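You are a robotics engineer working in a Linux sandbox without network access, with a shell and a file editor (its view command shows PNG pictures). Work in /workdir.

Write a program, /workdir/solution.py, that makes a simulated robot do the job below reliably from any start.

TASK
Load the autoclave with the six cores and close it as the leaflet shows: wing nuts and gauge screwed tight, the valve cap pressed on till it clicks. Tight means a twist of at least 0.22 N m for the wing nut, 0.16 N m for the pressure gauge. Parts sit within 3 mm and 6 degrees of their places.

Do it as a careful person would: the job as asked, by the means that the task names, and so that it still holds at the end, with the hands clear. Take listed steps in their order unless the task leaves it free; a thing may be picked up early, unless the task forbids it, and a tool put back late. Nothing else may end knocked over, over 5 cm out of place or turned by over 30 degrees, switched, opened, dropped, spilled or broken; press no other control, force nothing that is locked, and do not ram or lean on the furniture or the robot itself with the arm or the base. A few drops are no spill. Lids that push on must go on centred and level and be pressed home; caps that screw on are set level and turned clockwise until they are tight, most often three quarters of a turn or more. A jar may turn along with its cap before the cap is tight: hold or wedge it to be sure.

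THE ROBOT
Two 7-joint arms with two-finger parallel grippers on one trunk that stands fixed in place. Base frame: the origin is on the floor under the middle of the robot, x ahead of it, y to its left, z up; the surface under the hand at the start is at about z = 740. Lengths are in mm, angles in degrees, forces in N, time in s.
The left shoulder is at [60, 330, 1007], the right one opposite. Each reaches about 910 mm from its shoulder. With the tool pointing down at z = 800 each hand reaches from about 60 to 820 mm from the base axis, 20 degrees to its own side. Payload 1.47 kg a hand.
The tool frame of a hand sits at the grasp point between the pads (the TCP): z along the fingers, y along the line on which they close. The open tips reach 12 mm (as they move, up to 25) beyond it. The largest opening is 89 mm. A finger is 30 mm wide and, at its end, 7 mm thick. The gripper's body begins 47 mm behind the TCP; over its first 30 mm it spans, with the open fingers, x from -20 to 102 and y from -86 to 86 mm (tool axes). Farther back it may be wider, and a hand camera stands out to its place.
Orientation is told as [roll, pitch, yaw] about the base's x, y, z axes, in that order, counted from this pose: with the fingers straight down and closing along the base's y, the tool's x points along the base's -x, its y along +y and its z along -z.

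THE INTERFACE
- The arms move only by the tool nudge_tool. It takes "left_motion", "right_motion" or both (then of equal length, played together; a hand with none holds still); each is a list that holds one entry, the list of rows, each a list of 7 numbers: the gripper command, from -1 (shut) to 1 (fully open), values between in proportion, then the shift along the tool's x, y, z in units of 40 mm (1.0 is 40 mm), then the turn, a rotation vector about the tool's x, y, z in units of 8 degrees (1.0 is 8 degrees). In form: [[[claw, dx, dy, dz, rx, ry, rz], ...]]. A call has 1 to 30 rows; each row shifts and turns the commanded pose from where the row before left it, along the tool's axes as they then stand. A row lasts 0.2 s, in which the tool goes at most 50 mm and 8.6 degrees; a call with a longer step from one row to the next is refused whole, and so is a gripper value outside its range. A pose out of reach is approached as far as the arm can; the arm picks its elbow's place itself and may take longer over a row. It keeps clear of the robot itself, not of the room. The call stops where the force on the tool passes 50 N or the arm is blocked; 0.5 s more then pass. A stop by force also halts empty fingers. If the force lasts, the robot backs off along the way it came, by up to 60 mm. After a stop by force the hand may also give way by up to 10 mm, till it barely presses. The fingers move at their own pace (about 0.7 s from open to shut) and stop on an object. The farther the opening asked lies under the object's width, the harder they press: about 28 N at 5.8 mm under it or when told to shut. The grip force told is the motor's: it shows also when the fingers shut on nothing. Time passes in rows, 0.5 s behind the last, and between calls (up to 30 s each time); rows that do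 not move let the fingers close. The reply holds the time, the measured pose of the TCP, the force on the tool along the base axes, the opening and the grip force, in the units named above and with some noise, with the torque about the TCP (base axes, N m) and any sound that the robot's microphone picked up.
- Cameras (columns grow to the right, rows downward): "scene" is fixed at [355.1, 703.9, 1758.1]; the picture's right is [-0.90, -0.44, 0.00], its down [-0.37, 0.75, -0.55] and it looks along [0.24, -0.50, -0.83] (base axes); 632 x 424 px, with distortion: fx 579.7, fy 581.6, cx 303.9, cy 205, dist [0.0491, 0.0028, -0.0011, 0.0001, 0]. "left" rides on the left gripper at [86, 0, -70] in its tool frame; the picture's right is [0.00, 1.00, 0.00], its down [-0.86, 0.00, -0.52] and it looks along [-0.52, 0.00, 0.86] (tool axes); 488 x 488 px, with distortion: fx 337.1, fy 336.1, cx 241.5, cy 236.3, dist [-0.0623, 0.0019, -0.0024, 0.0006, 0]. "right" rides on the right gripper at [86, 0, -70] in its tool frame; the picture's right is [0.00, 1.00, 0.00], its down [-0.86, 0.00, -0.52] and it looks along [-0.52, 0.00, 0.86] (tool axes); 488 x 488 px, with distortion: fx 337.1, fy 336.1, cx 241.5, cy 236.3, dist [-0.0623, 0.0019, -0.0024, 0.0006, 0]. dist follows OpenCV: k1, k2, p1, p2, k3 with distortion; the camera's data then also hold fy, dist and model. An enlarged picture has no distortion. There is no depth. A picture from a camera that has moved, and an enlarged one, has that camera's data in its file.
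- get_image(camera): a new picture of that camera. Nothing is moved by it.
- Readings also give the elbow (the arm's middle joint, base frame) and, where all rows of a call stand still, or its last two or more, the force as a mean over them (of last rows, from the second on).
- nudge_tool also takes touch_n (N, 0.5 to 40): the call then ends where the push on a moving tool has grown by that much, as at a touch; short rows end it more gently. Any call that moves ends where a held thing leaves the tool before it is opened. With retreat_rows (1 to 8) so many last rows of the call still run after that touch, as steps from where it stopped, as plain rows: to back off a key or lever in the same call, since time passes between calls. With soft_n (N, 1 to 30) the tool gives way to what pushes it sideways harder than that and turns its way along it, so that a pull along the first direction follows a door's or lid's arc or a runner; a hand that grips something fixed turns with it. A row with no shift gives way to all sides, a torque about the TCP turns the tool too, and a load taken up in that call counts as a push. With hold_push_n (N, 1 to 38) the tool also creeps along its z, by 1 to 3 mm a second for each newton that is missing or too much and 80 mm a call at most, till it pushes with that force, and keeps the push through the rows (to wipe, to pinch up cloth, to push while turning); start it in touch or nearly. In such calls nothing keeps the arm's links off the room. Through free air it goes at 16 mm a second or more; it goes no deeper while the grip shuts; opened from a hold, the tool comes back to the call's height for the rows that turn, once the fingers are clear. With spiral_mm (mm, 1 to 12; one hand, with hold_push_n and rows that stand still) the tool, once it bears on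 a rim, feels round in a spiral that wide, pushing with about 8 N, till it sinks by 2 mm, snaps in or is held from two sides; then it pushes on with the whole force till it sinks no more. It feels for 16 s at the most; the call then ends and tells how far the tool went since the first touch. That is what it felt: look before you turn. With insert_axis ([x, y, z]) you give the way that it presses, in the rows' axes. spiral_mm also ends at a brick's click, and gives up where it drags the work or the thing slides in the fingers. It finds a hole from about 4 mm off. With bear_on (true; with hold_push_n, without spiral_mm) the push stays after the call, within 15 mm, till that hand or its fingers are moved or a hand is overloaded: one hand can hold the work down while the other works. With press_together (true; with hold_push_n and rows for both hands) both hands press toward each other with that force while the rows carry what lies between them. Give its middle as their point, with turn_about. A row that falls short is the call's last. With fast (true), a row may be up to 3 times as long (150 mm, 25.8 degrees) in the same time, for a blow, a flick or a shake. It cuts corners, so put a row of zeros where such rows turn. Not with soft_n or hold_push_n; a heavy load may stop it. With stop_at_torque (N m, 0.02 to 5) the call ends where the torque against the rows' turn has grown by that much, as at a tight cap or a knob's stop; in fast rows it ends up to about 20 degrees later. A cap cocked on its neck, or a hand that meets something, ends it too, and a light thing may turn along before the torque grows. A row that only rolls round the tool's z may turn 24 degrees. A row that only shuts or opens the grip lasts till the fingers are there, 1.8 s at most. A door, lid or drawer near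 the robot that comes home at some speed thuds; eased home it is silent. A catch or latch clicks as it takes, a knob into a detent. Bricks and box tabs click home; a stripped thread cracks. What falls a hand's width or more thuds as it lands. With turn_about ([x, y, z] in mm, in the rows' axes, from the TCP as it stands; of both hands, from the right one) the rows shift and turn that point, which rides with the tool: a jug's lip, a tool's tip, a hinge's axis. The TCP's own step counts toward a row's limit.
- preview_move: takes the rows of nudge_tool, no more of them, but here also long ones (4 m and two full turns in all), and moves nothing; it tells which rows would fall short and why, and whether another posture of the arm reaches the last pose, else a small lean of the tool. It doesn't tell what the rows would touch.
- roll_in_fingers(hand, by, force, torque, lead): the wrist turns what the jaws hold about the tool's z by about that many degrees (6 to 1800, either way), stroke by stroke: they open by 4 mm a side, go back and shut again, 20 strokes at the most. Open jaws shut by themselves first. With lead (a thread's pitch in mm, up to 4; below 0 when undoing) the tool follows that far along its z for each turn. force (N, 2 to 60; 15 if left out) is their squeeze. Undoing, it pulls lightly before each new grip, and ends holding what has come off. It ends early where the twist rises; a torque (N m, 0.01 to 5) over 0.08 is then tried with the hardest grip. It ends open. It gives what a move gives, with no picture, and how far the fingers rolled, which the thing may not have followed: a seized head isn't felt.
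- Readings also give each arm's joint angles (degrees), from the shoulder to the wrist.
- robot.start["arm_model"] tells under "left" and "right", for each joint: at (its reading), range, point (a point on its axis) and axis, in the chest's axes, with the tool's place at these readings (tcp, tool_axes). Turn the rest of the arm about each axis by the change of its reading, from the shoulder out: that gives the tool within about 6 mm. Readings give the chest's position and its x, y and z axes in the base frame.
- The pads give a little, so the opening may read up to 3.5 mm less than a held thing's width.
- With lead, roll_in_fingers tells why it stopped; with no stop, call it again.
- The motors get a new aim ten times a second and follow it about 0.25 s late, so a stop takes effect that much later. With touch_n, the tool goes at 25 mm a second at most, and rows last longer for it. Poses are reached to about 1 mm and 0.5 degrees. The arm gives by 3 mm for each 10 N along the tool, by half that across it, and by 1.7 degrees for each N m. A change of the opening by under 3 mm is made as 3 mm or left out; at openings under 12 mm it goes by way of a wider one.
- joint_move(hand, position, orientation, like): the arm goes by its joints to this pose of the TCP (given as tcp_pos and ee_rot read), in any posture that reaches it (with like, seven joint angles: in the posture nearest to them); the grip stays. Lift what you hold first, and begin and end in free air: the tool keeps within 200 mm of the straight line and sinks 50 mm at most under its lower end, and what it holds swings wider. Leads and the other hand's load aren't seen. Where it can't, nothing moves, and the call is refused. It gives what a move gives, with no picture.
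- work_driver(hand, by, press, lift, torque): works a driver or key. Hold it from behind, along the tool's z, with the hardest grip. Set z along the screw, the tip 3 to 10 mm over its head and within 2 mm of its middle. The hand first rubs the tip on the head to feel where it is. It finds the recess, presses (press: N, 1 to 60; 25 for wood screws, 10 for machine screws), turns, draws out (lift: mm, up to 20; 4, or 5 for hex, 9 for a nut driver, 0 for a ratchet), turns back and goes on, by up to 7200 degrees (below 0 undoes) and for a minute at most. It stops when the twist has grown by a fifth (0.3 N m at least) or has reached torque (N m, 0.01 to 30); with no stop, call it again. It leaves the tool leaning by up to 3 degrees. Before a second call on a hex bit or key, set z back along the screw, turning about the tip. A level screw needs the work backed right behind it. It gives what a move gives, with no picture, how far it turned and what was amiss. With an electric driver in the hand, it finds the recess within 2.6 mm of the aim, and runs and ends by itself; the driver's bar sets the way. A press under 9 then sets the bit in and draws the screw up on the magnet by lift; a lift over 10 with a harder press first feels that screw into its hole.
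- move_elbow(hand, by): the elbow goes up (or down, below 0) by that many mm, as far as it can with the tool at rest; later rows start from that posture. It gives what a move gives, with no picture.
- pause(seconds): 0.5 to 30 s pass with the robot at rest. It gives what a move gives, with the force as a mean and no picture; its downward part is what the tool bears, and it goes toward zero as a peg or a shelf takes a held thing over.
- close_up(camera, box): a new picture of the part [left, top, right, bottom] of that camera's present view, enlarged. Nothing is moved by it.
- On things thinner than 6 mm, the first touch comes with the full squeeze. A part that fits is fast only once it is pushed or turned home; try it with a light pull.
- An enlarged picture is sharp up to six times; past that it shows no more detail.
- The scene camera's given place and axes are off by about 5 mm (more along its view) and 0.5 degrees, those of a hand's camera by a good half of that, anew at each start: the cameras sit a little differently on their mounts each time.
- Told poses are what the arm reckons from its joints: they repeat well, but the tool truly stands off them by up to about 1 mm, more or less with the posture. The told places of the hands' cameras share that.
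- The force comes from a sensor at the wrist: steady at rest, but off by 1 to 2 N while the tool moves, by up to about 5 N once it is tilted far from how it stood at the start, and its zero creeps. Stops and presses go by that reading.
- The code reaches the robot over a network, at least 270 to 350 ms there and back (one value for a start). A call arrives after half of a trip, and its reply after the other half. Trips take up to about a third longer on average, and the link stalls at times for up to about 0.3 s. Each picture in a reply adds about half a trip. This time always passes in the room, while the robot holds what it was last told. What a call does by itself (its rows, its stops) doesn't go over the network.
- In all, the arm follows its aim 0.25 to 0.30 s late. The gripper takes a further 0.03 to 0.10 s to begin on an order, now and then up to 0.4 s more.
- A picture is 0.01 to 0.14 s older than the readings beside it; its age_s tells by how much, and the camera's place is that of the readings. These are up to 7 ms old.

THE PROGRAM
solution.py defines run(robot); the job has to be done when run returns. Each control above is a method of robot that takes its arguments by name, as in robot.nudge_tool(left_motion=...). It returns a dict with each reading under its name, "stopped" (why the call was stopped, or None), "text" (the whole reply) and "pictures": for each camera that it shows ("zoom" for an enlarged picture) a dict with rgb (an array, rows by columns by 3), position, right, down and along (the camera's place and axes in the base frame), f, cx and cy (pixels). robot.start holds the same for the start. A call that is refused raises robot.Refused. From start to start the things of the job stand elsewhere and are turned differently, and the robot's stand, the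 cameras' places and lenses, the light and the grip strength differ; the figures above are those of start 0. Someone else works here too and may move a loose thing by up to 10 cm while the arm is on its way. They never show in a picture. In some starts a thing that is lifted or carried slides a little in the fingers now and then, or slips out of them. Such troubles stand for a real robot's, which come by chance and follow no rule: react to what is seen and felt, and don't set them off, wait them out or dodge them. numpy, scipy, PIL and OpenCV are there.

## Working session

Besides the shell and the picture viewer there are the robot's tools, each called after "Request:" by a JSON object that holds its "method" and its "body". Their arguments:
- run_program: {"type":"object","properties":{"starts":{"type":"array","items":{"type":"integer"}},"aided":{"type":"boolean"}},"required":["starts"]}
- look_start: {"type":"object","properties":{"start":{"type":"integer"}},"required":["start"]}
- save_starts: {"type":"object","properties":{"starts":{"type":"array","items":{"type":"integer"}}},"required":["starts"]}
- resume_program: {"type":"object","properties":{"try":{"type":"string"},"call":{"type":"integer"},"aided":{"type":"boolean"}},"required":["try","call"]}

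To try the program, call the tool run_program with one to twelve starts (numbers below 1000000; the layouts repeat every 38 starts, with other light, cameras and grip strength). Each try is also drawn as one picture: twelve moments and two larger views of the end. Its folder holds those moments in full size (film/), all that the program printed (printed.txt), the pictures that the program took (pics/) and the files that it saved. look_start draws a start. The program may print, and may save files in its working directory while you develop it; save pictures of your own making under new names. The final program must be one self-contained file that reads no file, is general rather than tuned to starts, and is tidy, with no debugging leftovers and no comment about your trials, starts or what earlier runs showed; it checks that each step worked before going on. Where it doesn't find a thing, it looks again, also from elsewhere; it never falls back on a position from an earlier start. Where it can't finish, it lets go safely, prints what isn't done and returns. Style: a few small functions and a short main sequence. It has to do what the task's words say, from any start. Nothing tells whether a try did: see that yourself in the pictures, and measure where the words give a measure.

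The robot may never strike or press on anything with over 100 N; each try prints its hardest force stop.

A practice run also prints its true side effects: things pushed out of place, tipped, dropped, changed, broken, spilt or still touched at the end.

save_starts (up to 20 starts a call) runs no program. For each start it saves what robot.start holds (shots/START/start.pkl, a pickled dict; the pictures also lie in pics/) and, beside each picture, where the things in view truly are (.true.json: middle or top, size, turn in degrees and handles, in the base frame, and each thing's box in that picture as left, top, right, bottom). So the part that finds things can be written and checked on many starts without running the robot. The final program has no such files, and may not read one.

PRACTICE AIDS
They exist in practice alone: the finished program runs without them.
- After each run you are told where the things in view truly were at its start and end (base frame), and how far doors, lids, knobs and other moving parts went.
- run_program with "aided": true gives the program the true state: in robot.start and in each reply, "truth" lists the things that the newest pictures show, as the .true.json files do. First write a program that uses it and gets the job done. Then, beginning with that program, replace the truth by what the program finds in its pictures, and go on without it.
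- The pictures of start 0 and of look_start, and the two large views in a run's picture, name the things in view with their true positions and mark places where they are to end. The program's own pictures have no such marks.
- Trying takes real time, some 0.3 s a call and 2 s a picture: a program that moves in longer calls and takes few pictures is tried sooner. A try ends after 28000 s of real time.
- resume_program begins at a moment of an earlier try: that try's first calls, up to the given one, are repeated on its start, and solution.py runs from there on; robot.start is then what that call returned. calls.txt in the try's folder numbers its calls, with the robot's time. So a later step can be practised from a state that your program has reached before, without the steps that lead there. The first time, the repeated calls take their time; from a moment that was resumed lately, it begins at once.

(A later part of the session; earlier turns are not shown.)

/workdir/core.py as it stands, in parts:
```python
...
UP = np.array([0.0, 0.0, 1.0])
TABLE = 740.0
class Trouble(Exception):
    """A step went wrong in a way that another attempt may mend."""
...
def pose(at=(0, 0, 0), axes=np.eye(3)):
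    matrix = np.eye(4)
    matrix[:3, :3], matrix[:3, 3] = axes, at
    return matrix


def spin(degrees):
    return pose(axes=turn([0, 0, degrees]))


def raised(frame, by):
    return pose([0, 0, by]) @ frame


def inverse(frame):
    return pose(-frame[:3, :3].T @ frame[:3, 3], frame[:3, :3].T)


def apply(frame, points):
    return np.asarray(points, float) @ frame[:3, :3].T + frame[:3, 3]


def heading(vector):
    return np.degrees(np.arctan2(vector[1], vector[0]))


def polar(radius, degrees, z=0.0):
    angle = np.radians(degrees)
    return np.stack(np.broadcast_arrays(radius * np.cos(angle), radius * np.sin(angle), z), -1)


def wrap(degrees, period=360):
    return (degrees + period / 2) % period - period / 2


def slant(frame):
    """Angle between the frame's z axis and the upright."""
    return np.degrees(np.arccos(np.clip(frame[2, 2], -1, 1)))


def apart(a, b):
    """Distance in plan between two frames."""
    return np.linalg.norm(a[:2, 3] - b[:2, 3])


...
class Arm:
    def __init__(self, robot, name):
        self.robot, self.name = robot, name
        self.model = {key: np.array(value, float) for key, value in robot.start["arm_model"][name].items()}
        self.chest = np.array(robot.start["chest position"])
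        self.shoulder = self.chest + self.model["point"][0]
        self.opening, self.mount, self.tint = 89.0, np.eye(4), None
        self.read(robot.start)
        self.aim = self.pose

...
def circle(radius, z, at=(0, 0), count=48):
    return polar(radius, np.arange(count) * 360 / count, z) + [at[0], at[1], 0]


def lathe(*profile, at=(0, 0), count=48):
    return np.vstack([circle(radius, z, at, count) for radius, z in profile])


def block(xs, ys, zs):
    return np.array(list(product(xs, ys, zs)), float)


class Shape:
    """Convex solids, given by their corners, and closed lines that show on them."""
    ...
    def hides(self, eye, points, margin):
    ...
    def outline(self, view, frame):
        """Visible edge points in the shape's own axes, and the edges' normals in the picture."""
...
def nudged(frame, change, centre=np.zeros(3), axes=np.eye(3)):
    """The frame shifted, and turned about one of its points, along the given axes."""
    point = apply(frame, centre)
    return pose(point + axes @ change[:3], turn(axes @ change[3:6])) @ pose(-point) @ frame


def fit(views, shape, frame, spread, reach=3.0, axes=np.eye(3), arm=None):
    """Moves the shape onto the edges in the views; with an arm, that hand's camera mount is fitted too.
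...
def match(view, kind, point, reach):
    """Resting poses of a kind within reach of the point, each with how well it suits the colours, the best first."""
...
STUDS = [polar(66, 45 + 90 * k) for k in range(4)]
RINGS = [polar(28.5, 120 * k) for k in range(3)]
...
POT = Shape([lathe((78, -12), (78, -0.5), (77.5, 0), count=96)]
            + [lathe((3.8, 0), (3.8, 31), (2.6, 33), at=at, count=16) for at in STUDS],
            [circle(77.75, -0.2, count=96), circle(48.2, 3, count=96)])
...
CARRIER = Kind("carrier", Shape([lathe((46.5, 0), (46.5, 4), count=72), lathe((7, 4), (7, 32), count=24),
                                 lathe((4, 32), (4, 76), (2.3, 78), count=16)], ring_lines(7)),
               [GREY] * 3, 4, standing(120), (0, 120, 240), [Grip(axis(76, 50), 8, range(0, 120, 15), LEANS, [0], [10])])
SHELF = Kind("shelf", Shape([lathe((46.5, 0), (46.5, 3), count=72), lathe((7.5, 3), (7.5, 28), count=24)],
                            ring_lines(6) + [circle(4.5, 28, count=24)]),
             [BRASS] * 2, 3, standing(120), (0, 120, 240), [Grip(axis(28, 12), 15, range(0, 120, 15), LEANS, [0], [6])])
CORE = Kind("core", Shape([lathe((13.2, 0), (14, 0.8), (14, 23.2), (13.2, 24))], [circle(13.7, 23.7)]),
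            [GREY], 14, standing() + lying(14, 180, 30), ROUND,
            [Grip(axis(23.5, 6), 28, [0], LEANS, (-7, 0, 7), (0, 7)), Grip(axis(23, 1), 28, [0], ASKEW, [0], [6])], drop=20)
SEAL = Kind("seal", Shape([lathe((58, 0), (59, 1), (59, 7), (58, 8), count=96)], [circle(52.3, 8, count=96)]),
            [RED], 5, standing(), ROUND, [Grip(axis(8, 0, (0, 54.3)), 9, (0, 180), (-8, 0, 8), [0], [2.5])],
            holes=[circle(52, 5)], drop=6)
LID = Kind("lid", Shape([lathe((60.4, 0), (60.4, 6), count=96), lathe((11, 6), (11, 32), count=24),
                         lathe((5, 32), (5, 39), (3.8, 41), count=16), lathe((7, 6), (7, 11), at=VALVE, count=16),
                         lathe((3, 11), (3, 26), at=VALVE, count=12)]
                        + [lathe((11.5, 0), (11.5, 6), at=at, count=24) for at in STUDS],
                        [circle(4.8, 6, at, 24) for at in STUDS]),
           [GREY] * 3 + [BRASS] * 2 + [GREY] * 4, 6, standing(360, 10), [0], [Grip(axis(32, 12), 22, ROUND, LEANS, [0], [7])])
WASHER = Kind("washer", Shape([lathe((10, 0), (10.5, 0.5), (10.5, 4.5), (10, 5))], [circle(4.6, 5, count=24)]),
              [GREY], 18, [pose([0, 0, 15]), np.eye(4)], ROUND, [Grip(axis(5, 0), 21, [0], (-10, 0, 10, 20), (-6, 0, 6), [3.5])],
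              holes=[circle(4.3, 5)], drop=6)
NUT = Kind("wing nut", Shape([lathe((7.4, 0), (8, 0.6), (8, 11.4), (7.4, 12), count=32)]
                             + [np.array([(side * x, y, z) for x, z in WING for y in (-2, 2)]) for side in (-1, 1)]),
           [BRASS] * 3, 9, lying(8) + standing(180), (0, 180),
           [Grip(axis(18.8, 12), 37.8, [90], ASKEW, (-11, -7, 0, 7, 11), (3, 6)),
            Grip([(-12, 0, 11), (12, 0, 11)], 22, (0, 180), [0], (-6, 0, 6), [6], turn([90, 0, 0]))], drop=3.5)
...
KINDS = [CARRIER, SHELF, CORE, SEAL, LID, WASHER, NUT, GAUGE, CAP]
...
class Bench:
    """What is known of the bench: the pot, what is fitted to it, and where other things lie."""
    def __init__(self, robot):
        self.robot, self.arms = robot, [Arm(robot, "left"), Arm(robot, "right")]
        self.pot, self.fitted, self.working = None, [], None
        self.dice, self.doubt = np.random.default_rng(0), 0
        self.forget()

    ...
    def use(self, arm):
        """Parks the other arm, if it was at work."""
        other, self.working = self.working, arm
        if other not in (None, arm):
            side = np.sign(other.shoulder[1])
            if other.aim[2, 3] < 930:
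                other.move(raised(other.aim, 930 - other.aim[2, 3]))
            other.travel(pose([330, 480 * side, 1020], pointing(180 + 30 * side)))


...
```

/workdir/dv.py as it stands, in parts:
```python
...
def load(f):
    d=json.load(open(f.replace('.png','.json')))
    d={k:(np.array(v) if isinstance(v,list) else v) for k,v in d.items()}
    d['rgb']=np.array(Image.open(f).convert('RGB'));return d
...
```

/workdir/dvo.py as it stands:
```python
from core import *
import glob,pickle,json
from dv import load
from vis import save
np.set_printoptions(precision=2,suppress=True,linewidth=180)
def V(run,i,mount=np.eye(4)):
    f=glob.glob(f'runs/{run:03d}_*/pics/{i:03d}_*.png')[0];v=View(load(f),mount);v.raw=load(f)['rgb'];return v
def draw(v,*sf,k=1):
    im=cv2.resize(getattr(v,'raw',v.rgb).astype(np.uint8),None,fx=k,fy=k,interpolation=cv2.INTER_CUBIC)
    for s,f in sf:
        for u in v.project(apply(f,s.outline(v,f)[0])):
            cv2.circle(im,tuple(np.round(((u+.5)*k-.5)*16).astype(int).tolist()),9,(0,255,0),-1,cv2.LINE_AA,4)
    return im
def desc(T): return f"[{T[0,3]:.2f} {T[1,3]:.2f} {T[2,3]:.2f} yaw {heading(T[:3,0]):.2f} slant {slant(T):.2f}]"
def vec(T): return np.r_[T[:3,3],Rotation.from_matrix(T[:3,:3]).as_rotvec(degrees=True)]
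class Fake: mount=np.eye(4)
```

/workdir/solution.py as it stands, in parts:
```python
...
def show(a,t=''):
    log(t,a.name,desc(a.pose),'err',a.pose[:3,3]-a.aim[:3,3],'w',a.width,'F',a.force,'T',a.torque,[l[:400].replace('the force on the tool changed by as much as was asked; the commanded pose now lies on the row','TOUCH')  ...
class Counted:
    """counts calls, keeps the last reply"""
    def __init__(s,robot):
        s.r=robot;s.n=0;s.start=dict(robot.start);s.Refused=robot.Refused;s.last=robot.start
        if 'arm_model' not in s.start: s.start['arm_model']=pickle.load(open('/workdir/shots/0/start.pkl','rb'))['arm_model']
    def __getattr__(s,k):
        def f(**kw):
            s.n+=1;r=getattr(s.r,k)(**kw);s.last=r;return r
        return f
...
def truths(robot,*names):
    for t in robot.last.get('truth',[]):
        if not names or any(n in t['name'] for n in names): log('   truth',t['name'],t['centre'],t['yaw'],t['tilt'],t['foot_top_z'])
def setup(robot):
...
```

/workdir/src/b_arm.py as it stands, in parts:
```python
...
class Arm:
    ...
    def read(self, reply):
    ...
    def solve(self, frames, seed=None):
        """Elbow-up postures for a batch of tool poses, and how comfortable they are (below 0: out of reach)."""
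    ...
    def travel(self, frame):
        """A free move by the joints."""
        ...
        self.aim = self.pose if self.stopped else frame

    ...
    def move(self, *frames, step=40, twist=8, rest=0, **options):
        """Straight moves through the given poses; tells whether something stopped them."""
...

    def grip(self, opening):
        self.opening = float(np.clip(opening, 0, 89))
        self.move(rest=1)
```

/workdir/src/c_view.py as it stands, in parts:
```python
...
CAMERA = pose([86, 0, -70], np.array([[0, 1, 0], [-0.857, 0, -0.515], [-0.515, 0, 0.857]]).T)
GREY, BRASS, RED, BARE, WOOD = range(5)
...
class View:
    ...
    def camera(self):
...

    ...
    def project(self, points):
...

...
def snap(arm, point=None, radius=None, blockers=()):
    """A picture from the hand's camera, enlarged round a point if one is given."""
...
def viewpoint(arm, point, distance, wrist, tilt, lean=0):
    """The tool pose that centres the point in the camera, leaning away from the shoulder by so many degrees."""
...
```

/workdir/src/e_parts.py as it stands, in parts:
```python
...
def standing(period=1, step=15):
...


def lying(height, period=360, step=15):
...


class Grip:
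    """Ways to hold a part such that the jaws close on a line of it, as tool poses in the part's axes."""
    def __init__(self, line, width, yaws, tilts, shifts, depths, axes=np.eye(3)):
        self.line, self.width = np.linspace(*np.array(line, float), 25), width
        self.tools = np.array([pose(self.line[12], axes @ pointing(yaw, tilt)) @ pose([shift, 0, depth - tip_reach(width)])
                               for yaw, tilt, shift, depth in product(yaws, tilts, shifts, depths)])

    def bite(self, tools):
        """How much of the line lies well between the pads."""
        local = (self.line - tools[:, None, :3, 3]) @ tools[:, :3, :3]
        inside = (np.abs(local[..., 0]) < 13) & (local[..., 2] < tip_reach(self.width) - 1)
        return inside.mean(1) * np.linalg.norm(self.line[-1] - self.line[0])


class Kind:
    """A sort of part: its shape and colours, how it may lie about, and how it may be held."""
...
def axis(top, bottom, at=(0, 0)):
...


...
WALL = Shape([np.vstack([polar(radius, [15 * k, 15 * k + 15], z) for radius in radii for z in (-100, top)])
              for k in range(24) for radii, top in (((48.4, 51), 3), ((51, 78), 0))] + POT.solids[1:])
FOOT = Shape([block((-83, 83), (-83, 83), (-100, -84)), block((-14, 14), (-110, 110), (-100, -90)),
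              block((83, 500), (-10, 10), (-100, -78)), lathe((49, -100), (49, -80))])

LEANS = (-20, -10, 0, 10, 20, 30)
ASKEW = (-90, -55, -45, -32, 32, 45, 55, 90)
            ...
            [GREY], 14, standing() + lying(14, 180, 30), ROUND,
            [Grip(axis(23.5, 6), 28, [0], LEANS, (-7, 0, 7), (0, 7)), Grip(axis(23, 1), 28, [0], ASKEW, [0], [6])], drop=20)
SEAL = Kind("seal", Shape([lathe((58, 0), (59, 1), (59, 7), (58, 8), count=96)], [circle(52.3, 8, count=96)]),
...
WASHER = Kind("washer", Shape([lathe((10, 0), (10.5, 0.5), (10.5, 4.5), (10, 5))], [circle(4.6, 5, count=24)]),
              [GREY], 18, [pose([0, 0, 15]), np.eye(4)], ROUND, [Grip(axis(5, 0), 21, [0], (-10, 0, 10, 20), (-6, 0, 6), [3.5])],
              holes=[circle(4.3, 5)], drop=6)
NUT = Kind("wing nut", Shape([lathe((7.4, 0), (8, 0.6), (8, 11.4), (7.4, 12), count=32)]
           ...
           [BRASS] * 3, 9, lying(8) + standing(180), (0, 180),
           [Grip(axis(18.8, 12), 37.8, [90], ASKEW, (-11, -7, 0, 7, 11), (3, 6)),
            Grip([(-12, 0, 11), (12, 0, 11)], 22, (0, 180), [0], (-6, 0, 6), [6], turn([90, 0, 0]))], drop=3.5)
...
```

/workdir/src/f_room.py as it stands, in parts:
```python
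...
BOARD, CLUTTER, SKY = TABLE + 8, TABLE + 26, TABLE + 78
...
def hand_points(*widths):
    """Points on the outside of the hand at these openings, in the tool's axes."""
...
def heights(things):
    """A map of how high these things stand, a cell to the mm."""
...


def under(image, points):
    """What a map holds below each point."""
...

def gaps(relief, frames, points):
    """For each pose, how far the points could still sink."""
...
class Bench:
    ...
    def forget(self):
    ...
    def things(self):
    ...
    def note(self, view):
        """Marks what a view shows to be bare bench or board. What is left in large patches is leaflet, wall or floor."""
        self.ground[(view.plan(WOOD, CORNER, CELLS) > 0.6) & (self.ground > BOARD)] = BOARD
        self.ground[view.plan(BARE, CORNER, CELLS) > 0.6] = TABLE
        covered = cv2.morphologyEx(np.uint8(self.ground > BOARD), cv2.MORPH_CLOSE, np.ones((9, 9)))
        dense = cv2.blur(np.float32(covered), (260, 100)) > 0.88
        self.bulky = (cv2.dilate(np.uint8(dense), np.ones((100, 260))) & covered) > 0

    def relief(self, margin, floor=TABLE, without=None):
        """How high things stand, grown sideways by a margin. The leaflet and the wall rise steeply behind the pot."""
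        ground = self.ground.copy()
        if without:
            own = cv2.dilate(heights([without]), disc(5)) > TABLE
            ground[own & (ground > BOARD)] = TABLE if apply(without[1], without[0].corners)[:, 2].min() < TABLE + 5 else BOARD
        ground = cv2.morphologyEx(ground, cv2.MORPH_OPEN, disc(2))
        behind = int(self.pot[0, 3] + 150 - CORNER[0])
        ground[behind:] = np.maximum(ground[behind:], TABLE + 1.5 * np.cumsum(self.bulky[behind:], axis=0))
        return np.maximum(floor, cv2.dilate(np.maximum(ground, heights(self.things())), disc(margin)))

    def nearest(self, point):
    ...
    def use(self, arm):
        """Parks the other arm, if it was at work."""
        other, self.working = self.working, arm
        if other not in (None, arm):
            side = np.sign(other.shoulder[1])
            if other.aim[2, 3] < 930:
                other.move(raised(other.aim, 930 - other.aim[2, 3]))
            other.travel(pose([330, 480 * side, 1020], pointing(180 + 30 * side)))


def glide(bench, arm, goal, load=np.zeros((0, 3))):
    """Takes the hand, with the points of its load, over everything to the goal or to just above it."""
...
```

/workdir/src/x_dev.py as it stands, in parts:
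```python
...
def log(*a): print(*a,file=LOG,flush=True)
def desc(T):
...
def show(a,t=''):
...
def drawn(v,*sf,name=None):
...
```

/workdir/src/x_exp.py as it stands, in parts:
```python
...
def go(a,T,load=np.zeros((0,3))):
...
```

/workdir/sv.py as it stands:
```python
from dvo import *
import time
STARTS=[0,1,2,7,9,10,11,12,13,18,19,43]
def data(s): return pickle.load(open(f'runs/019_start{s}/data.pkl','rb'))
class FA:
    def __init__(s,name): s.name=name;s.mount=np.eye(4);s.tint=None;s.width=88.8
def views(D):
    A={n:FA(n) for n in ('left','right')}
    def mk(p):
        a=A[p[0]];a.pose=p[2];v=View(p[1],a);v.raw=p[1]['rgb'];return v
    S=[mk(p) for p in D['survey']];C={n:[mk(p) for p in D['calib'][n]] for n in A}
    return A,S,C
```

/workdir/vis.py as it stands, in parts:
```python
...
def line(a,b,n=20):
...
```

View /workdir/v/a.png

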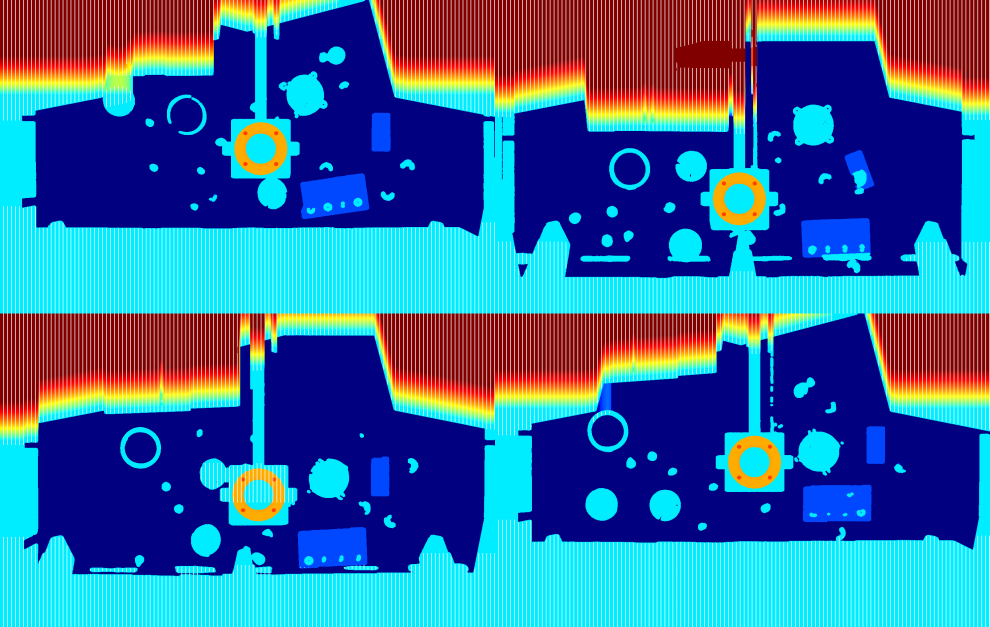

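```bash
cd /workdir && cat > m12.py <<'EOF'
from sv import *
ims=[]
for s,i in ((2,2),(2,5),(43,5),(0,1)):
    D=data(s);A,S,C=views(D)
    P,sh=fit(C['left'],POT,pose(D['pot']),(5,5,.01,.1,.1,5),8,arm=A['left']);P,sh=fit(C['right'],POT,P,(1,1,.01,.1,.1,5),8,arm=A['right']);print(desc(P),sh)
    v=S[i];X,Y=np.meshgrid(np.arange(330,-130,-1),np.arange(130,-130,-1),indexing='ij')
    u=v.project(apply(P,np.stack([X,Y,np.full_like(X,-90)],-1))).astype(np.float32)
    im=cv2.remap(v.raw,u[...,0],u[...,1],cv2.INTER_LINEAR).copy()
    for y in range(-100,101,50): im[::4,130-y]=(255,0,0)
    for x in range(-100,301,50): im[330-x,::4]=(255,0,0)
    ims.append(im)
cv2.imwrite('v/a.png',np.hstack(ims)[...,::-1])
EOF
rm -f v/a.png; python3 m12.py
```

```text
[497.84 10.16 840.00 yaw 0.13 slant 0.11] 0.8615496720913286
[497.84 10.16 840.00 yaw 0.13 slant 0.11] 0.8615496720913286
[498.09 -89.29 840.00 yaw 0.29 slant 0.04] 0.8848104322627385
[547.94 59.77 840.00 yaw 0.16 slant 0.19] 0.8993445692883895
```

View /workdir/v/a.png

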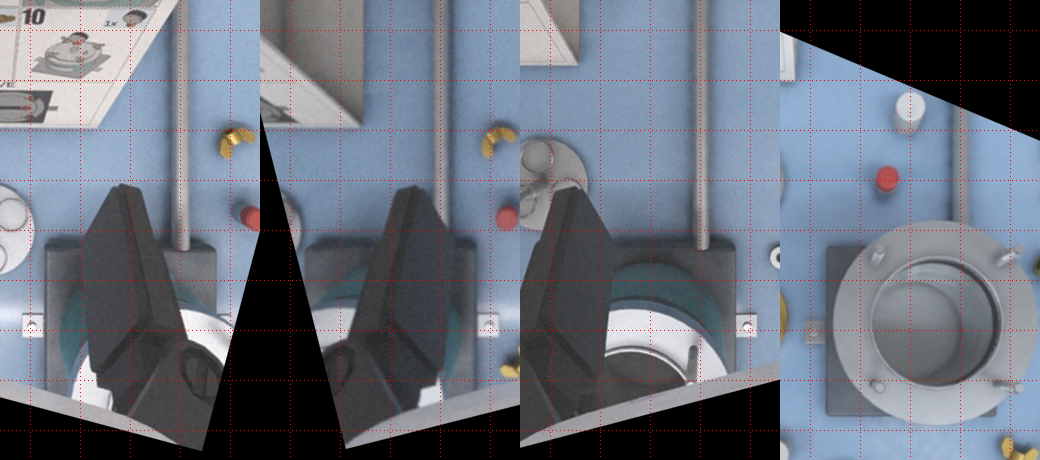

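```bash
cd /workdir && python3 - <<'EOF'
p='src/e_parts.py';s=open(p).read()
s=s.replace('''FOOT = Shape([block((-83, 83), (-83, 83), (-100, -84)), block((-14, 14), (-110, 110), (-100, -90)),
              block((83, 500), (-10, 10), (-100, -78)), lathe((49, -100), (49, -80))])''','''FOOT = Shape([block((-85, 85), (-85, 85), (-100, -84)), block((-10, 16), (-110, 110), (-100, -91)),
              block((85, 500), (-59, -43), (-100, -82)), lathe((49, -100), (49, -80))])''')
s=s.replace('''LEANS = (-20''','''FLANGE = Kind("pot", Shape(POT.solids[:1]), [GREY], 100, [pose([0, 0, 100])], [0], [])
LEANS = (-20''')
s=s.replace('''[Grip(axis(23.5, 6), 28, [0], LEANS, (-7, 0, 7), (0, 7)),''','''[Grip(axis(23.5, 6), 28, [0], LEANS, (-10, -5, 0, 5, 10), (0, 7)),''')
s=s.replace('''(-6, 0, 6), [3.5])],
              holes=[circle(4.3, 5)], drop=6)''','''(-6, 0, 6), [7])],
              holes=[circle(4.3, 5)], drop=12)''')
s=s.replace('''[Grip(axis(18.8, 12), 37.8, [90], ASKEW, (-11, -7, 0, 7, 11), (3, 6)),''','''[Grip(axis(18.8, 12), 37.8, [90], (-15, 0, 15) + ASKEW, (-11, -7, 0, 7, 11), (4, 9)),''')
open(p,'w').write(s)
p='src/f_room.py';s=open(p).read()
s=s.replace('''        covered = cv2.morphologyEx(np.uint8(self.ground > BOARD), cv2.MORPH_CLOSE, np.ones((9, 9)))
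''','''        covered = np.uint8((self.ground > BOARD) & (heights(self.things()) == TABLE))
        covered = cv2.morphologyEx(covered, cv2.MORPH_CLOSE, np.ones((9, 9)))
''')
s=s.replace('''        ground[behind:] = np.maximum(ground[behind:], TABLE + 1.5 * np.cumsum(self.bulky[behind:], axis=0))
''','''        ground[behind:] = np.maximum(ground[behind:], TABLE + 1.5 * np.cumsum((self.bulky & (ground > BOARD))[behind:], axis=0))
''')
open(p,'w').write(s)
p='src/e_parts.py';s=open(p).read()
s=s.replace('''        self.tools = np.array([pose(self.line[12]''','''        self.tools = np.array([pose(self.line[12]''')
open(p,'w').write(s)
EOF
cat > src/g_find.py <<'EOF'


# ---------------------------------------------------------------- looking

LOOSE = (3, 3, 4, 12, 12, 12)


def middle(kind, frame):
    return apply(frame, kind.shape.middle)


def choose_view(bench, arm, point, distance, wrists, tilt):
    """The first viewpoint, by lean and wrist angle, that the arm reaches and from which nothing hides the point."""
    frames = np.array([viewpoint(arm, point, distance + extra, wrist, tilt, lean)
                       for extra in (0, 50) for lean in (0, 12, -12, 25, -25, 38) for wrist in wrists])
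    merit = np.minimum(arm.solve(frames)[1], 3) - 0.01 * np.arange(len(frames))
    if bench.pot is not None:
        merit += np.minimum(0, gaps(bench.relief(14, SKY), frames, hand_points(89)) - 12) / 3
        for i, eye in enumerate((frames @ CAMERA)[:, :3, 3]):
            merit[i] -= 20 * WALL.hides(apply(inverse(bench.pot), eye), apply(inverse(bench.pot), circle(10, 4) + point), 0).mean()
    return frames[merit.argmax()]


def watch(bench, arm, point, distance, wrists=(180, 130, 230, 85, 275), tilt=31, radius=None):
    """Takes the open hand to a viewpoint and returns the view; with the usual tilt it looks straight down."""
    arm.opening = 89
    glide(bench, arm, choose_view(bench, arm, point, distance, wrists, tilt))
    arm.move(rest=1)
    return snap(arm, point, radius, bench.things())


def look_from_afar(bench, arm, frame, point=None, radius=None):
    """The view from a pose high over the bench, in a list that is empty if the arm can't go there."""
    bench.use(arm)
    arm.rise()
    try:
        arm.travel(frame)
    except bench.robot.Refused as refusal:
        log("refused", desc(frame), refusal)  #D
        return []
    arm.grip(89)
    return [snap(arm, point, radius, bench.things())]


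def survey(bench, wander=0):
    """Looks down on the whole bench anew, from places that lie up to so far off the usual ones."""
    views = []
    for arm in bench.arms:
        for x, y in ((400, 430), (640, 450), (800, 200), (600, 130), (410, 130)):
            point = np.array([x, y * np.sign(arm.shoulder[1]), TABLE]) + polar(wander, bench.dice.uniform(0, 360))
            views += look_from_afar(bench, arm, choose_view(bench, arm, point, 380, (180, 130, 230), 31))
    bench.forget()
    bench.views = views
    for view in views:
        bench.note(view)


def find_pot(bench):
    """Finds the pot, and fits each camera's mount by looking at it from all round."""
    for attempt in range(3):
        survey(bench, 50 * attempt)
        matches = sorted([(score, frame, view) for view in bench.views for score, frame in match(view, FLANGE, view.camera[:3, 3], 200)],
                         key=lambda entry: -entry[0])
        fits = [fit([view], POT, frame, (10, 10, 0.1, 0.1, 0.1, 5), 15) for _, frame, view in matches[:10]]
        pot, share = max(fits, key=lambda entry: entry[1], default=(None, 0))
        log("pot", share, pot is not None and desc(pot))  #D
        if share > 0.5:
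            break
    else:
        raise Trouble("the pot is not to be seen")
    for arm in bench.arms[::-1]:
        views = []
        for distance, wrist, tilt in ((250, 70, 19), (230, 120, 0), (220, 180, 40), (300, 180, 12), (230, 240, 0), (250, 290, 19)):
            frame = choose_view(bench, arm, pot[:3, 3], distance, [wrist], tilt)
            views += look_from_afar(bench, arm, frame, pot[:3, 3], 120)
        pot, share = fit(views, POT, pot, (5, 5, 0.01, 0.05, 0.05, 5), 8, arm=arm)
        log("calibrated", arm.name, desc(pot), share, desc(arm.mount))  #D
    bench.pot = pot


def guesses(bench, kind):
    """Where the survey shows something like this kind of part, the likeliest place first."""
    matches = [(score, middle(kind, frame)) for view in bench.views for score, frame in match(view, kind, view.camera[:3, 3], 290)]
    taken = heights(bench.things()) > TABLE + 40
    points, known = [], [point for owner, point in bench.spent if owner in (kind, None)]
    for score, point in sorted(matches, key=lambda entry: 0.4 * under(bench.bulky, entry[1]) - entry[0]):
        if not under(taken, point) and all(np.linalg.norm((point - other)[:2]) > 25 + kind.shape.radius / 2 for other in known + points):
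            points.append(point)
    return points


def best_fit(views, kind, frames):
    """The best of the fits that begin at these poses, or at them tipped or propped up, and its share."""
    changes = [np.zeros(6), *(15 * np.eye(6)[3:5]), *(-15 * np.eye(6)[3:5]), 8 * np.eye(6)[2]]
    best = None, 0
    for change in changes:
        fits = [fit(views, kind.shape, nudged(frame, change, kind.shape.middle), LOOSE, 5) for frame in frames]
        best = max([best] + fits, key=lambda entry: entry[1])
        if best[1] > 0.75:
            break
    return best


def inspect(bench, kind, point):
    """Looks closely for a part round the point; returns its pose and the views of it, or nothing."""
    for _ in range(2):
        arm = bench.nearest(point)
        above = watch(bench, arm, np.append(point[:2], TABLE), 240)
        bench.note(above)
        matches = [(score - np.linalg.norm((middle(kind, frame) - point)[:2]) / 600 - 0.3 * under(bench.bulky, middle(kind, frame)), frame)
                   for score, frame in match(above, kind, point, 120)]
        score, frame = max(matches, key=lambda entry: entry[0], default=(0, None))
        log("inspect", kind.name, point, "score", round(score, 2), frame is not None and desc(frame))  #D
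        if score < 0.25:
            drawn(above, name="none_" + kind.name)  #D
            return None
        point, before = middle(kind, frame), point
        if np.linalg.norm((point - before)[:2]) < 50:
            break
    frames = [frame for _, frame in sorted(matches, key=lambda entry: -entry[0]) if np.linalg.norm(middle(kind, frame) - point) < 20]
    views = [above, watch(bench, arm, point, 170 + kind.shape.radius, (120, 240, 180, 80, 280), -4, kind.shape.radius + 25)]
    frame, share = best_fit(views, kind, frames[:3])
    log("  fit", frame is not None and desc(frame), round(share, 2))  #D
    drawn(views[1], (kind.shape, frames[0] if frame is None else frame), name="look_" + kind.name)  #D
    return (frame, views) if share > 0.45 else None


def find(bench, kind, near=None):
    """The pose of a loose part of this kind and views of it. It is sought near the given point first."""
    for attempt in range(4):
        if attempt:
            survey(bench, 40 * attempt)
        sighting = near is not None and inspect(bench, kind, near)
        for point in [] if sighting else guesses(bench, kind)[:3 + attempt]:
            sighting = inspect(bench, kind, point)
            if sighting:
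                break
            bench.spent.append((kind, point))
        if sighting:
            return sighting
    raise Trouble(f"no loose {kind.name} is to be seen")
EOF
cat > src/h_handle.py <<'EOF'


# ---------------------------------------------------------------- planning

def squared(frame):
    """A part's pose made exactly upright if it nearly is, or with its x axis level if it lies."""
    if slant(frame) < 5:
        return pose(frame[:3, 3]) @ spin(heading(frame[:3, 0]))
    if slant(frame) > 45:
        return frame @ spin(wrap(-heading(frame[2, :2][::-1] * [1, -1]) * -1, 180))
    return frame


def strain(arm, tools, usable):
    """How awkward the usable poses are for the arm; infinite for the rest and for those out of reach."""
    ease = np.full(len(tools), -99.0)
    if usable.any():
        ease[usable] = arm.solve(tools[usable])[1]
    return np.where(ease < -24, np.inf, np.maximum(0, 15 - ease) / 20) + (1 + tools[:, 2, 2])


def lifted(tools, by):
    return tools + np.multiply.outer(by, pose(UP) - np.eye(4))


def grasps(bench, kind, frame):
    """For each arm and way to hold the part, the best pose to take it from: cost, arm, grip and tool pose."""
    tight, wide = (bench.relief(margin, without=(kind.shape, frame)) for margin in (2, 6))
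    found = []
    for grip in kind.grips:
        parts = np.tile(squared(frame) @ kind.turns, (len(grip.tools), 1, 1))
        tools, hand = parts @ np.repeat(grip.tools, len(kind.turns), axis=0), hand_points(grip.width, grip.width + 12)
        tools = lifted(tools, np.maximum(0, 1.5 - gaps(tight, tools, hand)))
        bite = grip.bite(np.linalg.inv(parts) @ tools)
        cost = 1.5 * (1 - bite) + 0.5 * (gaps(wide, tools, hand) < 1) + bench.doubt * bench.dice.random(len(tools))
        for arm in bench.arms:
            total = (cost + strain(arm, tools, bite > 0.35)).reshape(len(grip.tools), -1)
            best = total.argmin(1) + len(kind.turns) * np.arange(len(total))
            found += [(total.flat[i], arm, grip, tools[i], parts[i]) for i in best if np.isfinite(total.flat[i])]
    return sorted(found, key=lambda entry: entry[0])


def landing(relief, arm, grip, held, seats, drop):
    """The cost of the best seat for a part so held, that seat, and how far above it the hand has to let go."""
    tools = seats @ inverse(held)
    rise = np.maximum(0, 1 - gaps(relief, tools, hand_points(grip.width, grip.width + 6)))
    cost = rise / drop + strain(arm, lifted(tools, rise), rise < drop)
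    return cost.min(), seats[cost.argmin()], rise[cost.argmin()]


def free_spots(bench, kind, frame, seat):
    """Bare places on the bench from which the arm nearest to the seat takes a part with ease."""
    room = cv2.distanceTransform(np.uint8(bench.relief(1, without=(kind.shape, frame)) == TABLE), cv2.DIST_L2, 5)
    spots = block(range(300, 800, 15), range(-500, 500, 15), [TABLE])
    clear, shoulder = under(room, spots) - kind.shape.radius, bench.nearest(seat[:3, 3]).shoulder
    cost = (np.abs(np.linalg.norm((spots - shoulder)[:, :2], axis=1) - 480) + np.linalg.norm(spots - frame[:3, 3], axis=1) / 3
            - 4 * np.minimum(clear, 55) + 60 * bench.doubt * bench.dice.random(len(spots)))
    chosen = []
    for spot in spots[np.argsort(cost)][clear[np.argsort(cost)] > 15]:
        if len(chosen) < 6 and all(np.linalg.norm(spot - other) > 90 for other in chosen):
            chosen.append(spot)
    return chosen


def plan(bench, kind, frame, seats):
    """Arm, grip, tool pose, the part's pose and its goals: the seats if one grasp serves, else a place on the bench."""
    options, relief = grasps(bench, kind, frame), bench.relief(2, without=(kind.shape, frame))
    spots, shoulder = free_spots(bench, kind, frame, seats[0]), bench.nearest(seats[0, :3, 3]).shoulder
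    tiers = [(seats, kind.drop, 4)] + [(pose(spot) @ np.array(standing(360, 30)), 3, 4) for spot in spots]
    if slant(frame) > 45:
        height = -apply(lying(0)[0], kind.shape.corners)[:, 2].min()
        tiers += [(np.array([pose(spot) @ spin(heading(spot - shoulder) - 90 + by) @ lying(height)[0] @ spin(side)
                             for by in (-40, 0, 40) for side in (0, 180)]), 3, 4) for spot in spots]
    for goals, drop, limit in tiers + [(goals, drop, np.inf) for goals, drop, _ in tiers]:
        best = limit, None
        for cost, arm, grip, tool, part in options:
            if cost < best[0]:
                cost += landing(relief, arm, grip, inverse(tool) @ part, goals, drop)[0]
                best = min(best, (cost, (arm, grip, tool, part, goals)), key=lambda entry: entry[0])
        if best[1]:
            log("plan", kind.name, best[1][0].name, "cost", round(best[0], 2), "of", len(options), "direct" if goals is seats else "relay " + desc(goals[0]), "tool", desc(best[1][2]), "in part", desc(inverse(best[1][3]) @ best[1][2]))  #D
            return best[1]
    raise Trouble(f"the {kind.name} lies where no hand can take it")


# ---------------------------------------------------------------- handling

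def lower(arm, tool, touch=5):
    """Takes the hand straight down onto the pose, ending at a touch; returns how far short it stayed."""
    above = max(0, arm.aim[2, 3] - tool[2, 3])
    if not np.allclose(arm.aim, raised(tool, above), atol=0.01):
        arm.move(raised(tool, above))
    if above <= 8 or not arm.move(raised(tool, 8), step=10, touch_n=touch):
        arm.move(tool, step=2, touch_n=touch, rest=1)
    return arm.pose[2, 3] - tool[2, 3]


def take(bench, kind, frame, views, seats):
    """Picks the part up; returns the arm, the grip, the part's pose in the hand and where it can go."""
    for _ in range(3):
        arm, grip, tool, part, goals = plan(bench, kind, frame, seats)
        arm.opening = grip.width + 12
        glide(bench, arm, tool)
        arm.move(rest=1)
        view = snap(arm, middle(kind, frame), kind.shape.radius + 20, bench.things())
        seen, share = fit([view], kind.shape, frame, (2, 2, 0.3, 0.5, 0.5, 3))
        log("  hover", desc(seen), round(share, 2))  #D
        drawn(view, (kind.shape, seen), name="hover_" + kind.name)  #D
        if share < 0.3:
            raise Trouble(f"the {kind.name} has moved")
        shift, frame = pose(middle(kind, seen) - middle(kind, frame)), seen
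        if np.linalg.norm(shift[:3, 3]) < 2.5:
            break
    tool, part = shift @ tool, shift @ part
    short = lower(arm, tool)
    show(arm, "  down")  #D
    if short > 3:
        raise Trouble(f"something is in the way of the {kind.name}")
    arm.grip(0)
    show(arm, "  shut")  #D
    if abs(arm.width - grip.width) > 4:
        raise Trouble(f"the jaws have missed the {kind.name}")
    held = inverse(arm.pose) @ part
    bench.spent.append((None, middle(kind, frame)))
    if arm.move(raised(arm.aim, 25), step=10):
        raise Trouble(f"the {kind.name} did not come up")
    return arm, grip, held, goals


def in_hand(bench, arm, kind, held):
    """Sees how the part now lies in the hand and, if the pot is in view, where exactly that stands."""
    arm.move(rest=1)
    frame = arm.pose @ held
    view = snap(arm, middle(kind, frame), kind.shape.radius + 15)
    frame, share = fit([view], kind.shape, frame, (1.5, 1, 3, 2, 6, 6), 6, arm.pose[:3, :3])
    log("  in hand", desc(held), "->", desc(inverse(arm.pose) @ frame), round(share, 2))  #D
    drawn(view, (kind.shape, frame), name="hand_" + kind.name)  #D
    if share < 0.3:
        raise Trouble(f"the {kind.name} is not in the hand as it should be")
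    if apart(frame, bench.pot) < 100:
        view = snap(arm, bench.pot[:3, 3], 100, [(kind.shape, frame)] + bench.things()[2:])
        pot, share = fit([view], POT, bench.pot, (1, 1, 0.3, 0.05, 0.05, 0.3), 2.5)
        log("  pot", desc(pot), round(share, 2))  #D
        bench.pot = pot if share > 0.35 else bench.pot
    return inverse(arm.pose) @ frame


def deliver(bench, arm, kind, grip, held, goals, drop):
    """Sets the held part down on the best of the goals; returns that goal and the part's pose in the hand."""
    pot = bench.pot
    for _ in range(3):
        _, goal, rise = landing(bench.relief(2), arm, grip, held, goals, drop + 20)
        glide(bench, arm, goal @ inverse(held), apply(held, kind.shape.corners))
        held, before = in_hand(bench, arm, kind, held), held
        if np.abs(apply(held, kind.shape.corners) - apply(before, kind.shape.corners)).max() < 3:
            break
    if apart(goal, pot) < 100:
        goal = bench.pot @ inverse(pot) @ goal
    rise = landing(bench.relief(2), arm, grip, held, goal[None], drop + 20)[2]
    tool = raised(goal @ inverse(held), rise - 3)
    short = lower(arm, tool, 6)
    show(arm, f"  set: rise {rise:.1f} short {short:.1f} part {desc(arm.pose @ held)} goal {desc(goal)}")  #D
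    if short + rise - 3 > drop + 2:
        raise Trouble(f"the {kind.name} does not go down")
    return goal, held


def let_go(arm, width):
    """Eases off, opens the jaws a little and takes the hand straight up."""
    arm.move(raised(arm.aim, arm.pose[2, 3] - arm.aim[2, 3] + 0.5))
    arm.grip(width + 6)
    arm.move(raised(arm.aim, 20), step=5)
    arm.move(raised(arm.aim, 50))
EOF
python3 - <<'EOF'
p='/workdir/src/e_parts.py';s=open(p).read()
s=s.replace('''        """How much of the line lies well between the pads."""''','''        """The share of the line that lies well between the pads."""''')
s=s.replace("        return inside.mean(1) * np.linalg.norm(self.line[-1] - self.line[0])","        return inside.mean(1)")
open(p,'w').write(s)
p='/workdir/src/b_arm.py';s=open(p).read()
s=s.replace('''    def grip(self, opening):''','''    def rise(self):
        """Takes a low hand straight up, clear of everything."""
        if self.aim[2, 3] < 925:
            self.move(raised(self.aim, 930 - self.aim[2, 3]))

    def grip(self, opening):''')
open(p,'w').write(s)
p='/workdir/src/f_room.py';s=open(p).read()
s=s.replace('''            if other.aim[2, 3] < 930:
                other.move(raised(other.aim, 930 - other.aim[2, 3]))
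''','''            other.rise()
''')
open(p,'w').write(s)
p='/workdir/src/h_handle.py';s=open(p).read()
s=s.replace("frame @ spin(wrap(-heading(frame[2, :2][::-1] * [1, -1]) * -1, 180))","frame @ spin(wrap(heading(frame[2]) + 90, 180))")
open(p,'w').write(s)
EOF
```

```text
(no output)
```

```bash
cd /workdir && cat > src/x_dev.py <<'EOF'


import pickle,os,glob,json,time
LOG=open('log.txt','w');SHOT=[0];ROB=[None]
np.set_printoptions(precision=2,suppress=True,linewidth=200)
def log(*a): print(f'{ROB[0].n if ROB[0] else 0:4d}',*[round(x,2) if isinstance(x,float) else x for x in a],file=LOG,flush=True)
def desc(T):
    return f"[{T[0,3]:.1f} {T[1,3]:.1f} {T[2,3]:.1f} sl{slant(T):.1f}@{heading(T[:3,2]):.0f} hx{heading(T[:3,0]):.1f}]"
def show(a,t=''):
    log(t,a.name,desc(a.pose),'err',a.pose[:3,3]-a.aim[:3,3],'w',a.width,'F',a.force,'T',a.torque,*[l[:300].replace("the force on the tool changed by as much as was asked; the commanded pose now lies on the row's line, as far along as the tool got",'TOUCH') for l in a.text.split('\n') if not l.startswith(('left_','right_','chest','left joints','right joints','stops so far'))])
class Counted:
    """counts calls, keeps the last reply"""
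    def __init__(s,robot):
        s.r=robot;s.n=0;s.start=dict(robot.start);s.Refused=robot.Refused;s.last=robot.start;ROB[0]=s
        if 'arm_model' not in s.start: s.start['arm_model']=pickle.load(open('/workdir/shots/0/start.pkl','rb'))['arm_model']
    def __getattr__(s,k):
        def f(**kw):
            s.n+=1;r=getattr(s.r,k)(**kw);s.last=r
            for l in r['text'].split('\n'):
                if any(w in l for w in ('sound','heard','thud','click','crack','left the','slip')): log('   !!',l[:200])
            return r
        return f
def drawn(v,*sf,name=None):
    im=v.rgb.astype(np.uint8).copy()
    for s,f in sf:
        for u in v.project(apply(f,s.outline(v,f)[0])): cv2.circle(im,tuple(np.round(u*16).astype(int).tolist()),12,(0,255,0),-1,cv2.LINE_AA,4)
    n=f'{ROB[0].n:04d}_{name}'.replace(' ','');cv2.putText(im,n,(5,22),0,.7,(255,255,0),2)
    cv2.imwrite(n+'.jpg',im[...,::-1])
def truths(robot,*names):
    for t in robot.last.get('truth',[]):
        if not names or any(n in t['name'] for n in names): log('   truth',t['name'],t['centre'],t['yaw'],t['tilt'],t['foot_top_z'])
def keep(bench,name='bench'):
    """state for resumed experiments"""
    pickle.dump(dict(pot=bench.pot,fitted=[([k.name for k in KINDS if k.shape is s][0],f) for s,f in bench.fitted],ground=bench.ground.astype(np.uint16),bulky=bench.bulky,working=bench.working.name,
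        arms=[(a.mount,a.tint,a.opening,a.aim) for a in bench.arms]),open(f'{name}{ROB[0].n}.pkl','wb'))
def restore(bench,path):
    D=pickle.load(open(path,'rb'));bench.pot=D['pot'];bench.fitted=[({k.name:k for k in KINDS}[n].shape,f) for n,f in D['fitted']]
    bench.ground=D['ground'].astype(np.float32);bench.bulky=D['bulky'];bench.working=[a for a in bench.arms if a.name==D['working']][0]
    for a,x in zip(bench.arms,D['arms']): a.mount,a.tint,a.opening,a.aim=x
EOF
cat > src/i_steps.py <<'EOF'


# ---------------------------------------------------------------- the steps

def recover(bench):
    """Opens the working hand and takes it up; returns the place over which it was."""
    arm = bench.working
    place = arm.pose[:3, 3].copy()
    arm.grip(arm.width + 10)
    arm.rise()
    return place


def check(bench, kind, goal):
    """The pose in which the part is seen at its seat; it has to be within the tolerance."""
    arm, point = bench.working, middle(kind, goal)
    view = watch(bench, arm, point, 230, radius=kind.shape.radius + 25)
    frame, share = fit([view], kind.shape, goal, (2, 2, 1, 3, 3, 5), 4)
    log("  check", kind.name, desc(frame), "goal", desc(goal), round(share, 2))  #D
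    drawn(view, (kind.shape, frame), name="check_" + kind.name)  #D
    return frame


def install(bench, kind, seat, turns, fasten=None):
    """Fetches a part and fits it at the seat, which is given in the pot's axes. Returns where it is seen there."""
    near, bench.doubt = None, 0
    for _ in range(10):
        try:
            frame, views = find(bench, kind, near)
            near, seats = middle(kind, frame), bench.pot @ seat @ turns
            arm, grip, held, goals = take(bench, kind, frame, views, seats)
            goal, held = deliver(bench, arm, kind, grip, held, goals, kind.drop if goals is seats else 3)
            near = middle(kind, goal)
            if fasten and goals is seats:
                fasten(bench, arm, kind, grip, held, goal)
            let_go(arm, grip.width)
            if goals is seats:
                bench.fitted.append((kind.shape, inverse(bench.pot) @ check(bench, kind, goal)))
                return bench.fitted[-1][1]
        except Trouble as trouble:
            log("TROUBLE", trouble)  #D
            recover(bench)
            bench.doubt += 0.3
    raise Trouble(f"the {kind.name} is not fitted")


def load_tray(bench, tray, level):
    for ring in RINGS:
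        install(bench, CORE, squared(tray) @ pose(ring + [0, 0, level]), CORE.turns)
EOF
cat > src/y1.py <<'EOF'


def run(robot):
    robot=Counted(robot);bench=Bench(robot)
    find_pot(bench)
    carrier=install(bench,CARRIER,pose([0,0,-80]),CARRIER.turns)
    load_tray(bench,carrier,4)
    shelf=install(bench,SHELF,pose([*carrier[:2,3],-48]),SHELF.turns)
    load_tray(bench,shelf,3)
    install(bench,SEAL,pose(),SEAL.turns)
    install(bench,LID,pose([0,0,8])@spin(-90),LID.turns)
    for stud in STUDS: install(bench,WASHER,pose(stud+[0,0,14]),WASHER.turns)
    keep(bench)
EOF
cat > mk.sh <<'EOF'
#!/bin/bash
# mk.sh yN : core + dev helpers + main yN
cd /workdir; cat src/[a-w]_*.py src/x_dev.py src/$1.py > solution.py; cat src/[a-w]_*.py > core.py; python3 -m py_compile solution.py
EOF
python3 - <<'EOF'
p='/workdir/src/f_room.py';s=open(p).read()
s=s.replace("self.pot, self.fitted, self.working = None, [], None","self.pot, self.fitted, self.working = None, [], self.arms[1]")
s=s.replace("if other not in (None, arm):","if other is not arm:")
open(p,'w').write(s)
EOF
./mk.sh y1
cat > t1.py <<'EOF'
from sv import *
import core
core.log=print;core.desc=desc
class Rb: start=pickle.load(open('shots/0/start.pkl','rb'));Refused=Exception
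D=data(0);A,S,C=views(D);b=Bench(Rb);b.pot=pose([547.5,59.5,840]);b.views=S
for v in S: b.note(v)
for kind,fr,seat in ((CARRIER,pose([702,234,740])@spin(61),pose([0,0,-80])),(CORE,pose([394,127,740]),pose([28.5,0,-76])),(CORE,pose([394,127,740]),pose(RINGS[1]+[0,0,-76])),(NUT,pose([566.8,-107.6,748])@spin(-90)@lying(0)[0],pose(STUDS[0]+[0,0,19])),(NUT,pose([426,-48,748])@spin(67+90)@lying(0)[0],pose(STUDS[0]+[0,0,19]))):
    t=time.time();print(guesses(b,kind)[:3],time.time()-t)
    arm,grip,tool,part,goals=plan(b,kind,fr,b.pot@seat@(np.array(standing(360)) if kind is NUT else kind.turns));print(time.time()-t,landing(b.relief(2),arm,grip,inverse(tool)@part,goals,kind.drop)[::2])
EOF
python3 t1.py
```

```text
[array([700.7, 232.7, 779. ]), array([472.7,  92.7, 779. ]), array([ 756.7, -121.3,  779. ])] 0.13164305686950684
plan carrier left cost 0.24 of 48 direct tool [702.00 234.00 817.42 yaw -119.00 slant 180.00] in part [0.00 0.00 77.42 yaw 180.00 slant 180.00]
0.29458045959472656 (np.float64(0.0), np.float64(0.0))
[array([762.7,  62.7, 752. ]), array([485.5, 397.1, 752. ]), array([495.5, 323.1, 752. ])] 0.1991727352142334
plan core right cost 1.73 of 128 direct tool [406.19 134.04 776.97 yaw 30.00 slant 170.00] in part [-14.07 0.00 36.97 yaw 180.00 slant 170.00]
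1.1640160083770752 (np.float64(0.8785099756146761), np.float64(17.266354572537693))
[array([762.7,  62.7, 752. ]), array([485.5, 397.1, 752. ]), array([495.5, 323.1, 752. ])] 0.20440888404846191
plan core left cost 0.24 of 128 relay [510.00 490.00 740.00 yaw 0.00 slant 0.00] tool [385.34 122.00 772.07 yaw 30.00 slant 180.00] in part [10.00 0.00 32.07 yaw -180.00 slant 180.00]
1.0196585655212402 (np.float64(-6.661338147750939e-16), np.float64(0.0))
[array([376.4,  59.6, 748. ]), array([424.4, -44.4, 748. ]), array([ 556. , -105.6,  748. ])] 0.1770639419555664
plan wing nut left cost 0.61 of 86 direct tool [548.76 -107.60 769.44 yaw -0.00 slant 145.00] in part [0.00 -21.44 18.04 yaw -90.00 slant 125.00]
0.799973726272583 (np.float64(0.42642356364895384), np.float64(0.0))
[array([376.4,  59.6, 748. ]), array([424.4, -44.4, 748. ]), array([ 556. , -105.6,  748. ])] 0.15718293190002441
plan wing nut left cost 1.5 of 46 direct tool [432.02 -33.82 767.61 yaw -113.00 slant 180.00] in part [0.00 -19.61 15.40 yaw -92.42 slant 90.00]
0.39414405822753906 (np.float64(0.9999999999999998), np.float64(0.0))
```

```bash
cd /workdir && cat > t2.py <<'EOF'
from sv import *
import core
core.log=print;core.desc=desc
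class Rb: start=pickle.load(open('shots/0/start.pkl','rb'));Refused=Exception
b=Bench(Rb);b.pot=pose([547.5,59.5,840])
for margin,extra in ((2,6),(1,6),(1,4),(0,4),(0,0)):
  rel=b.relief(margin) if margin else heights(b.things())
  for k in range(2):
    out=[]
    for tilt in (-20,-10,0,10,20):
        g=Grip(axis(23.5,6),28,[0],[tilt],(-12,-10,-5,0,5,10,12),[0]);best=(99,)
        for sh,t in zip((-12,-10,-5,0,5,10,12),g.tools):
            seats=b.pot@pose(RINGS[k]+[0,0,-76])@np.array(standing(360,5))
            r=1-gaps(rel,seats@t,hand_points(28,28+extra));best=min(best,(round(float(r.min()),1),sh,int(r.argmin())*5,round(float(g.bite(t[None])[0]),2)))
        out.append((tilt,best))
    print(margin,extra,k,out)
EOF
python3 t2.py
```

```text
2 6 0 [(-20, (17.7, 5, 0, 0.44)), (-10, (16.5, 12, 0, 0.24)), (0, (18.9, -12, 180, 0.44)), (10, (16.5, -12, 180, 0.24)), (20, (17.7, -5, 180, 0.44))]
2 6 1 [(-20, (30.4, 12, 100, 0.12)), (-10, (20.9, 12, 110, 0.24)), (0, (24.9, -12, 285, 0.44)), (10, (17.6, -12, 295, 0.24)), (20, (23.1, -5, 295, 0.44))]
1 6 0 [(-20, (17.1, 5, 0, 0.44)), (-10, (16.2, 10, 0, 0.44)), (0, (18.9, -12, 180, 0.44)), (10, (16.2, -10, 180, 0.44)), (20, (17.1, -5, 180, 0.44))]
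1 6 1 [(-20, (26.9, 10, 105, 0.44)), (-10, (20.5, 10, 110, 0.44)), (0, (24.9, -12, 280, 0.44)), (10, (16.5, -12, 300, 0.24)), (20, (22.8, -10, 295, 0.44))]
1 4 0 [(-20, (17.3, 5, 0, 0.44)), (-10, (14.8, 12, 0, 0.24)), (0, (19.0, -12, 180, 0.44)), (10, (14.8, -12, 180, 0.24)), (20, (17.3, -5, 180, 0.44))]
1 4 1 [(-20, (26.9, 10, 105, 0.44)), (-10, (19.3, 10, 110, 0.44)), (0, (22.2, -10, 310, 0.44)), (10, (16.7, -12, 295, 0.24)), (20, (22.8, -10, 295, 0.44))]
0 4 0 [(-20, (15.2, 5, 0, 0.44)), (-10, (12.6, 10, 0, 0.44)), (0, (16.2, -12, 180, 0.44)), (10, (12.6, -10, 180, 0.44)), (20, (15.1, -5, 180, 0.44))]
0 4 1 [(-20, (20.1, 5, 110, 0.44)), (-10, (17.0, 12, 110, 0.24)), (0, (22.0, -12, 285, 0.44)), (10, (14.1, -12, 300, 0.24)), (20, (21.1, -5, 290, 0.44))]
0 0 0 [(-20, (15.2, 5, 0, 0.44)), (-10, (11.3, 12, 0, 0.24)), (0, (16.2, -12, 180, 0.44)), (10, (11.3, -12, 180, 0.24)), (20, (14.7, -5, 180, 0.44))]
0 0 1 [(-20, (17.5, 5, 110, 0.44)), (-10, (16.6, 10, 110, 0.44)), (0, (19.2, -12, 285, 0.44)), (10, (12.0, -12, 300, 0.24)), (20, (21.1, -5, 285, 0.44))]
```

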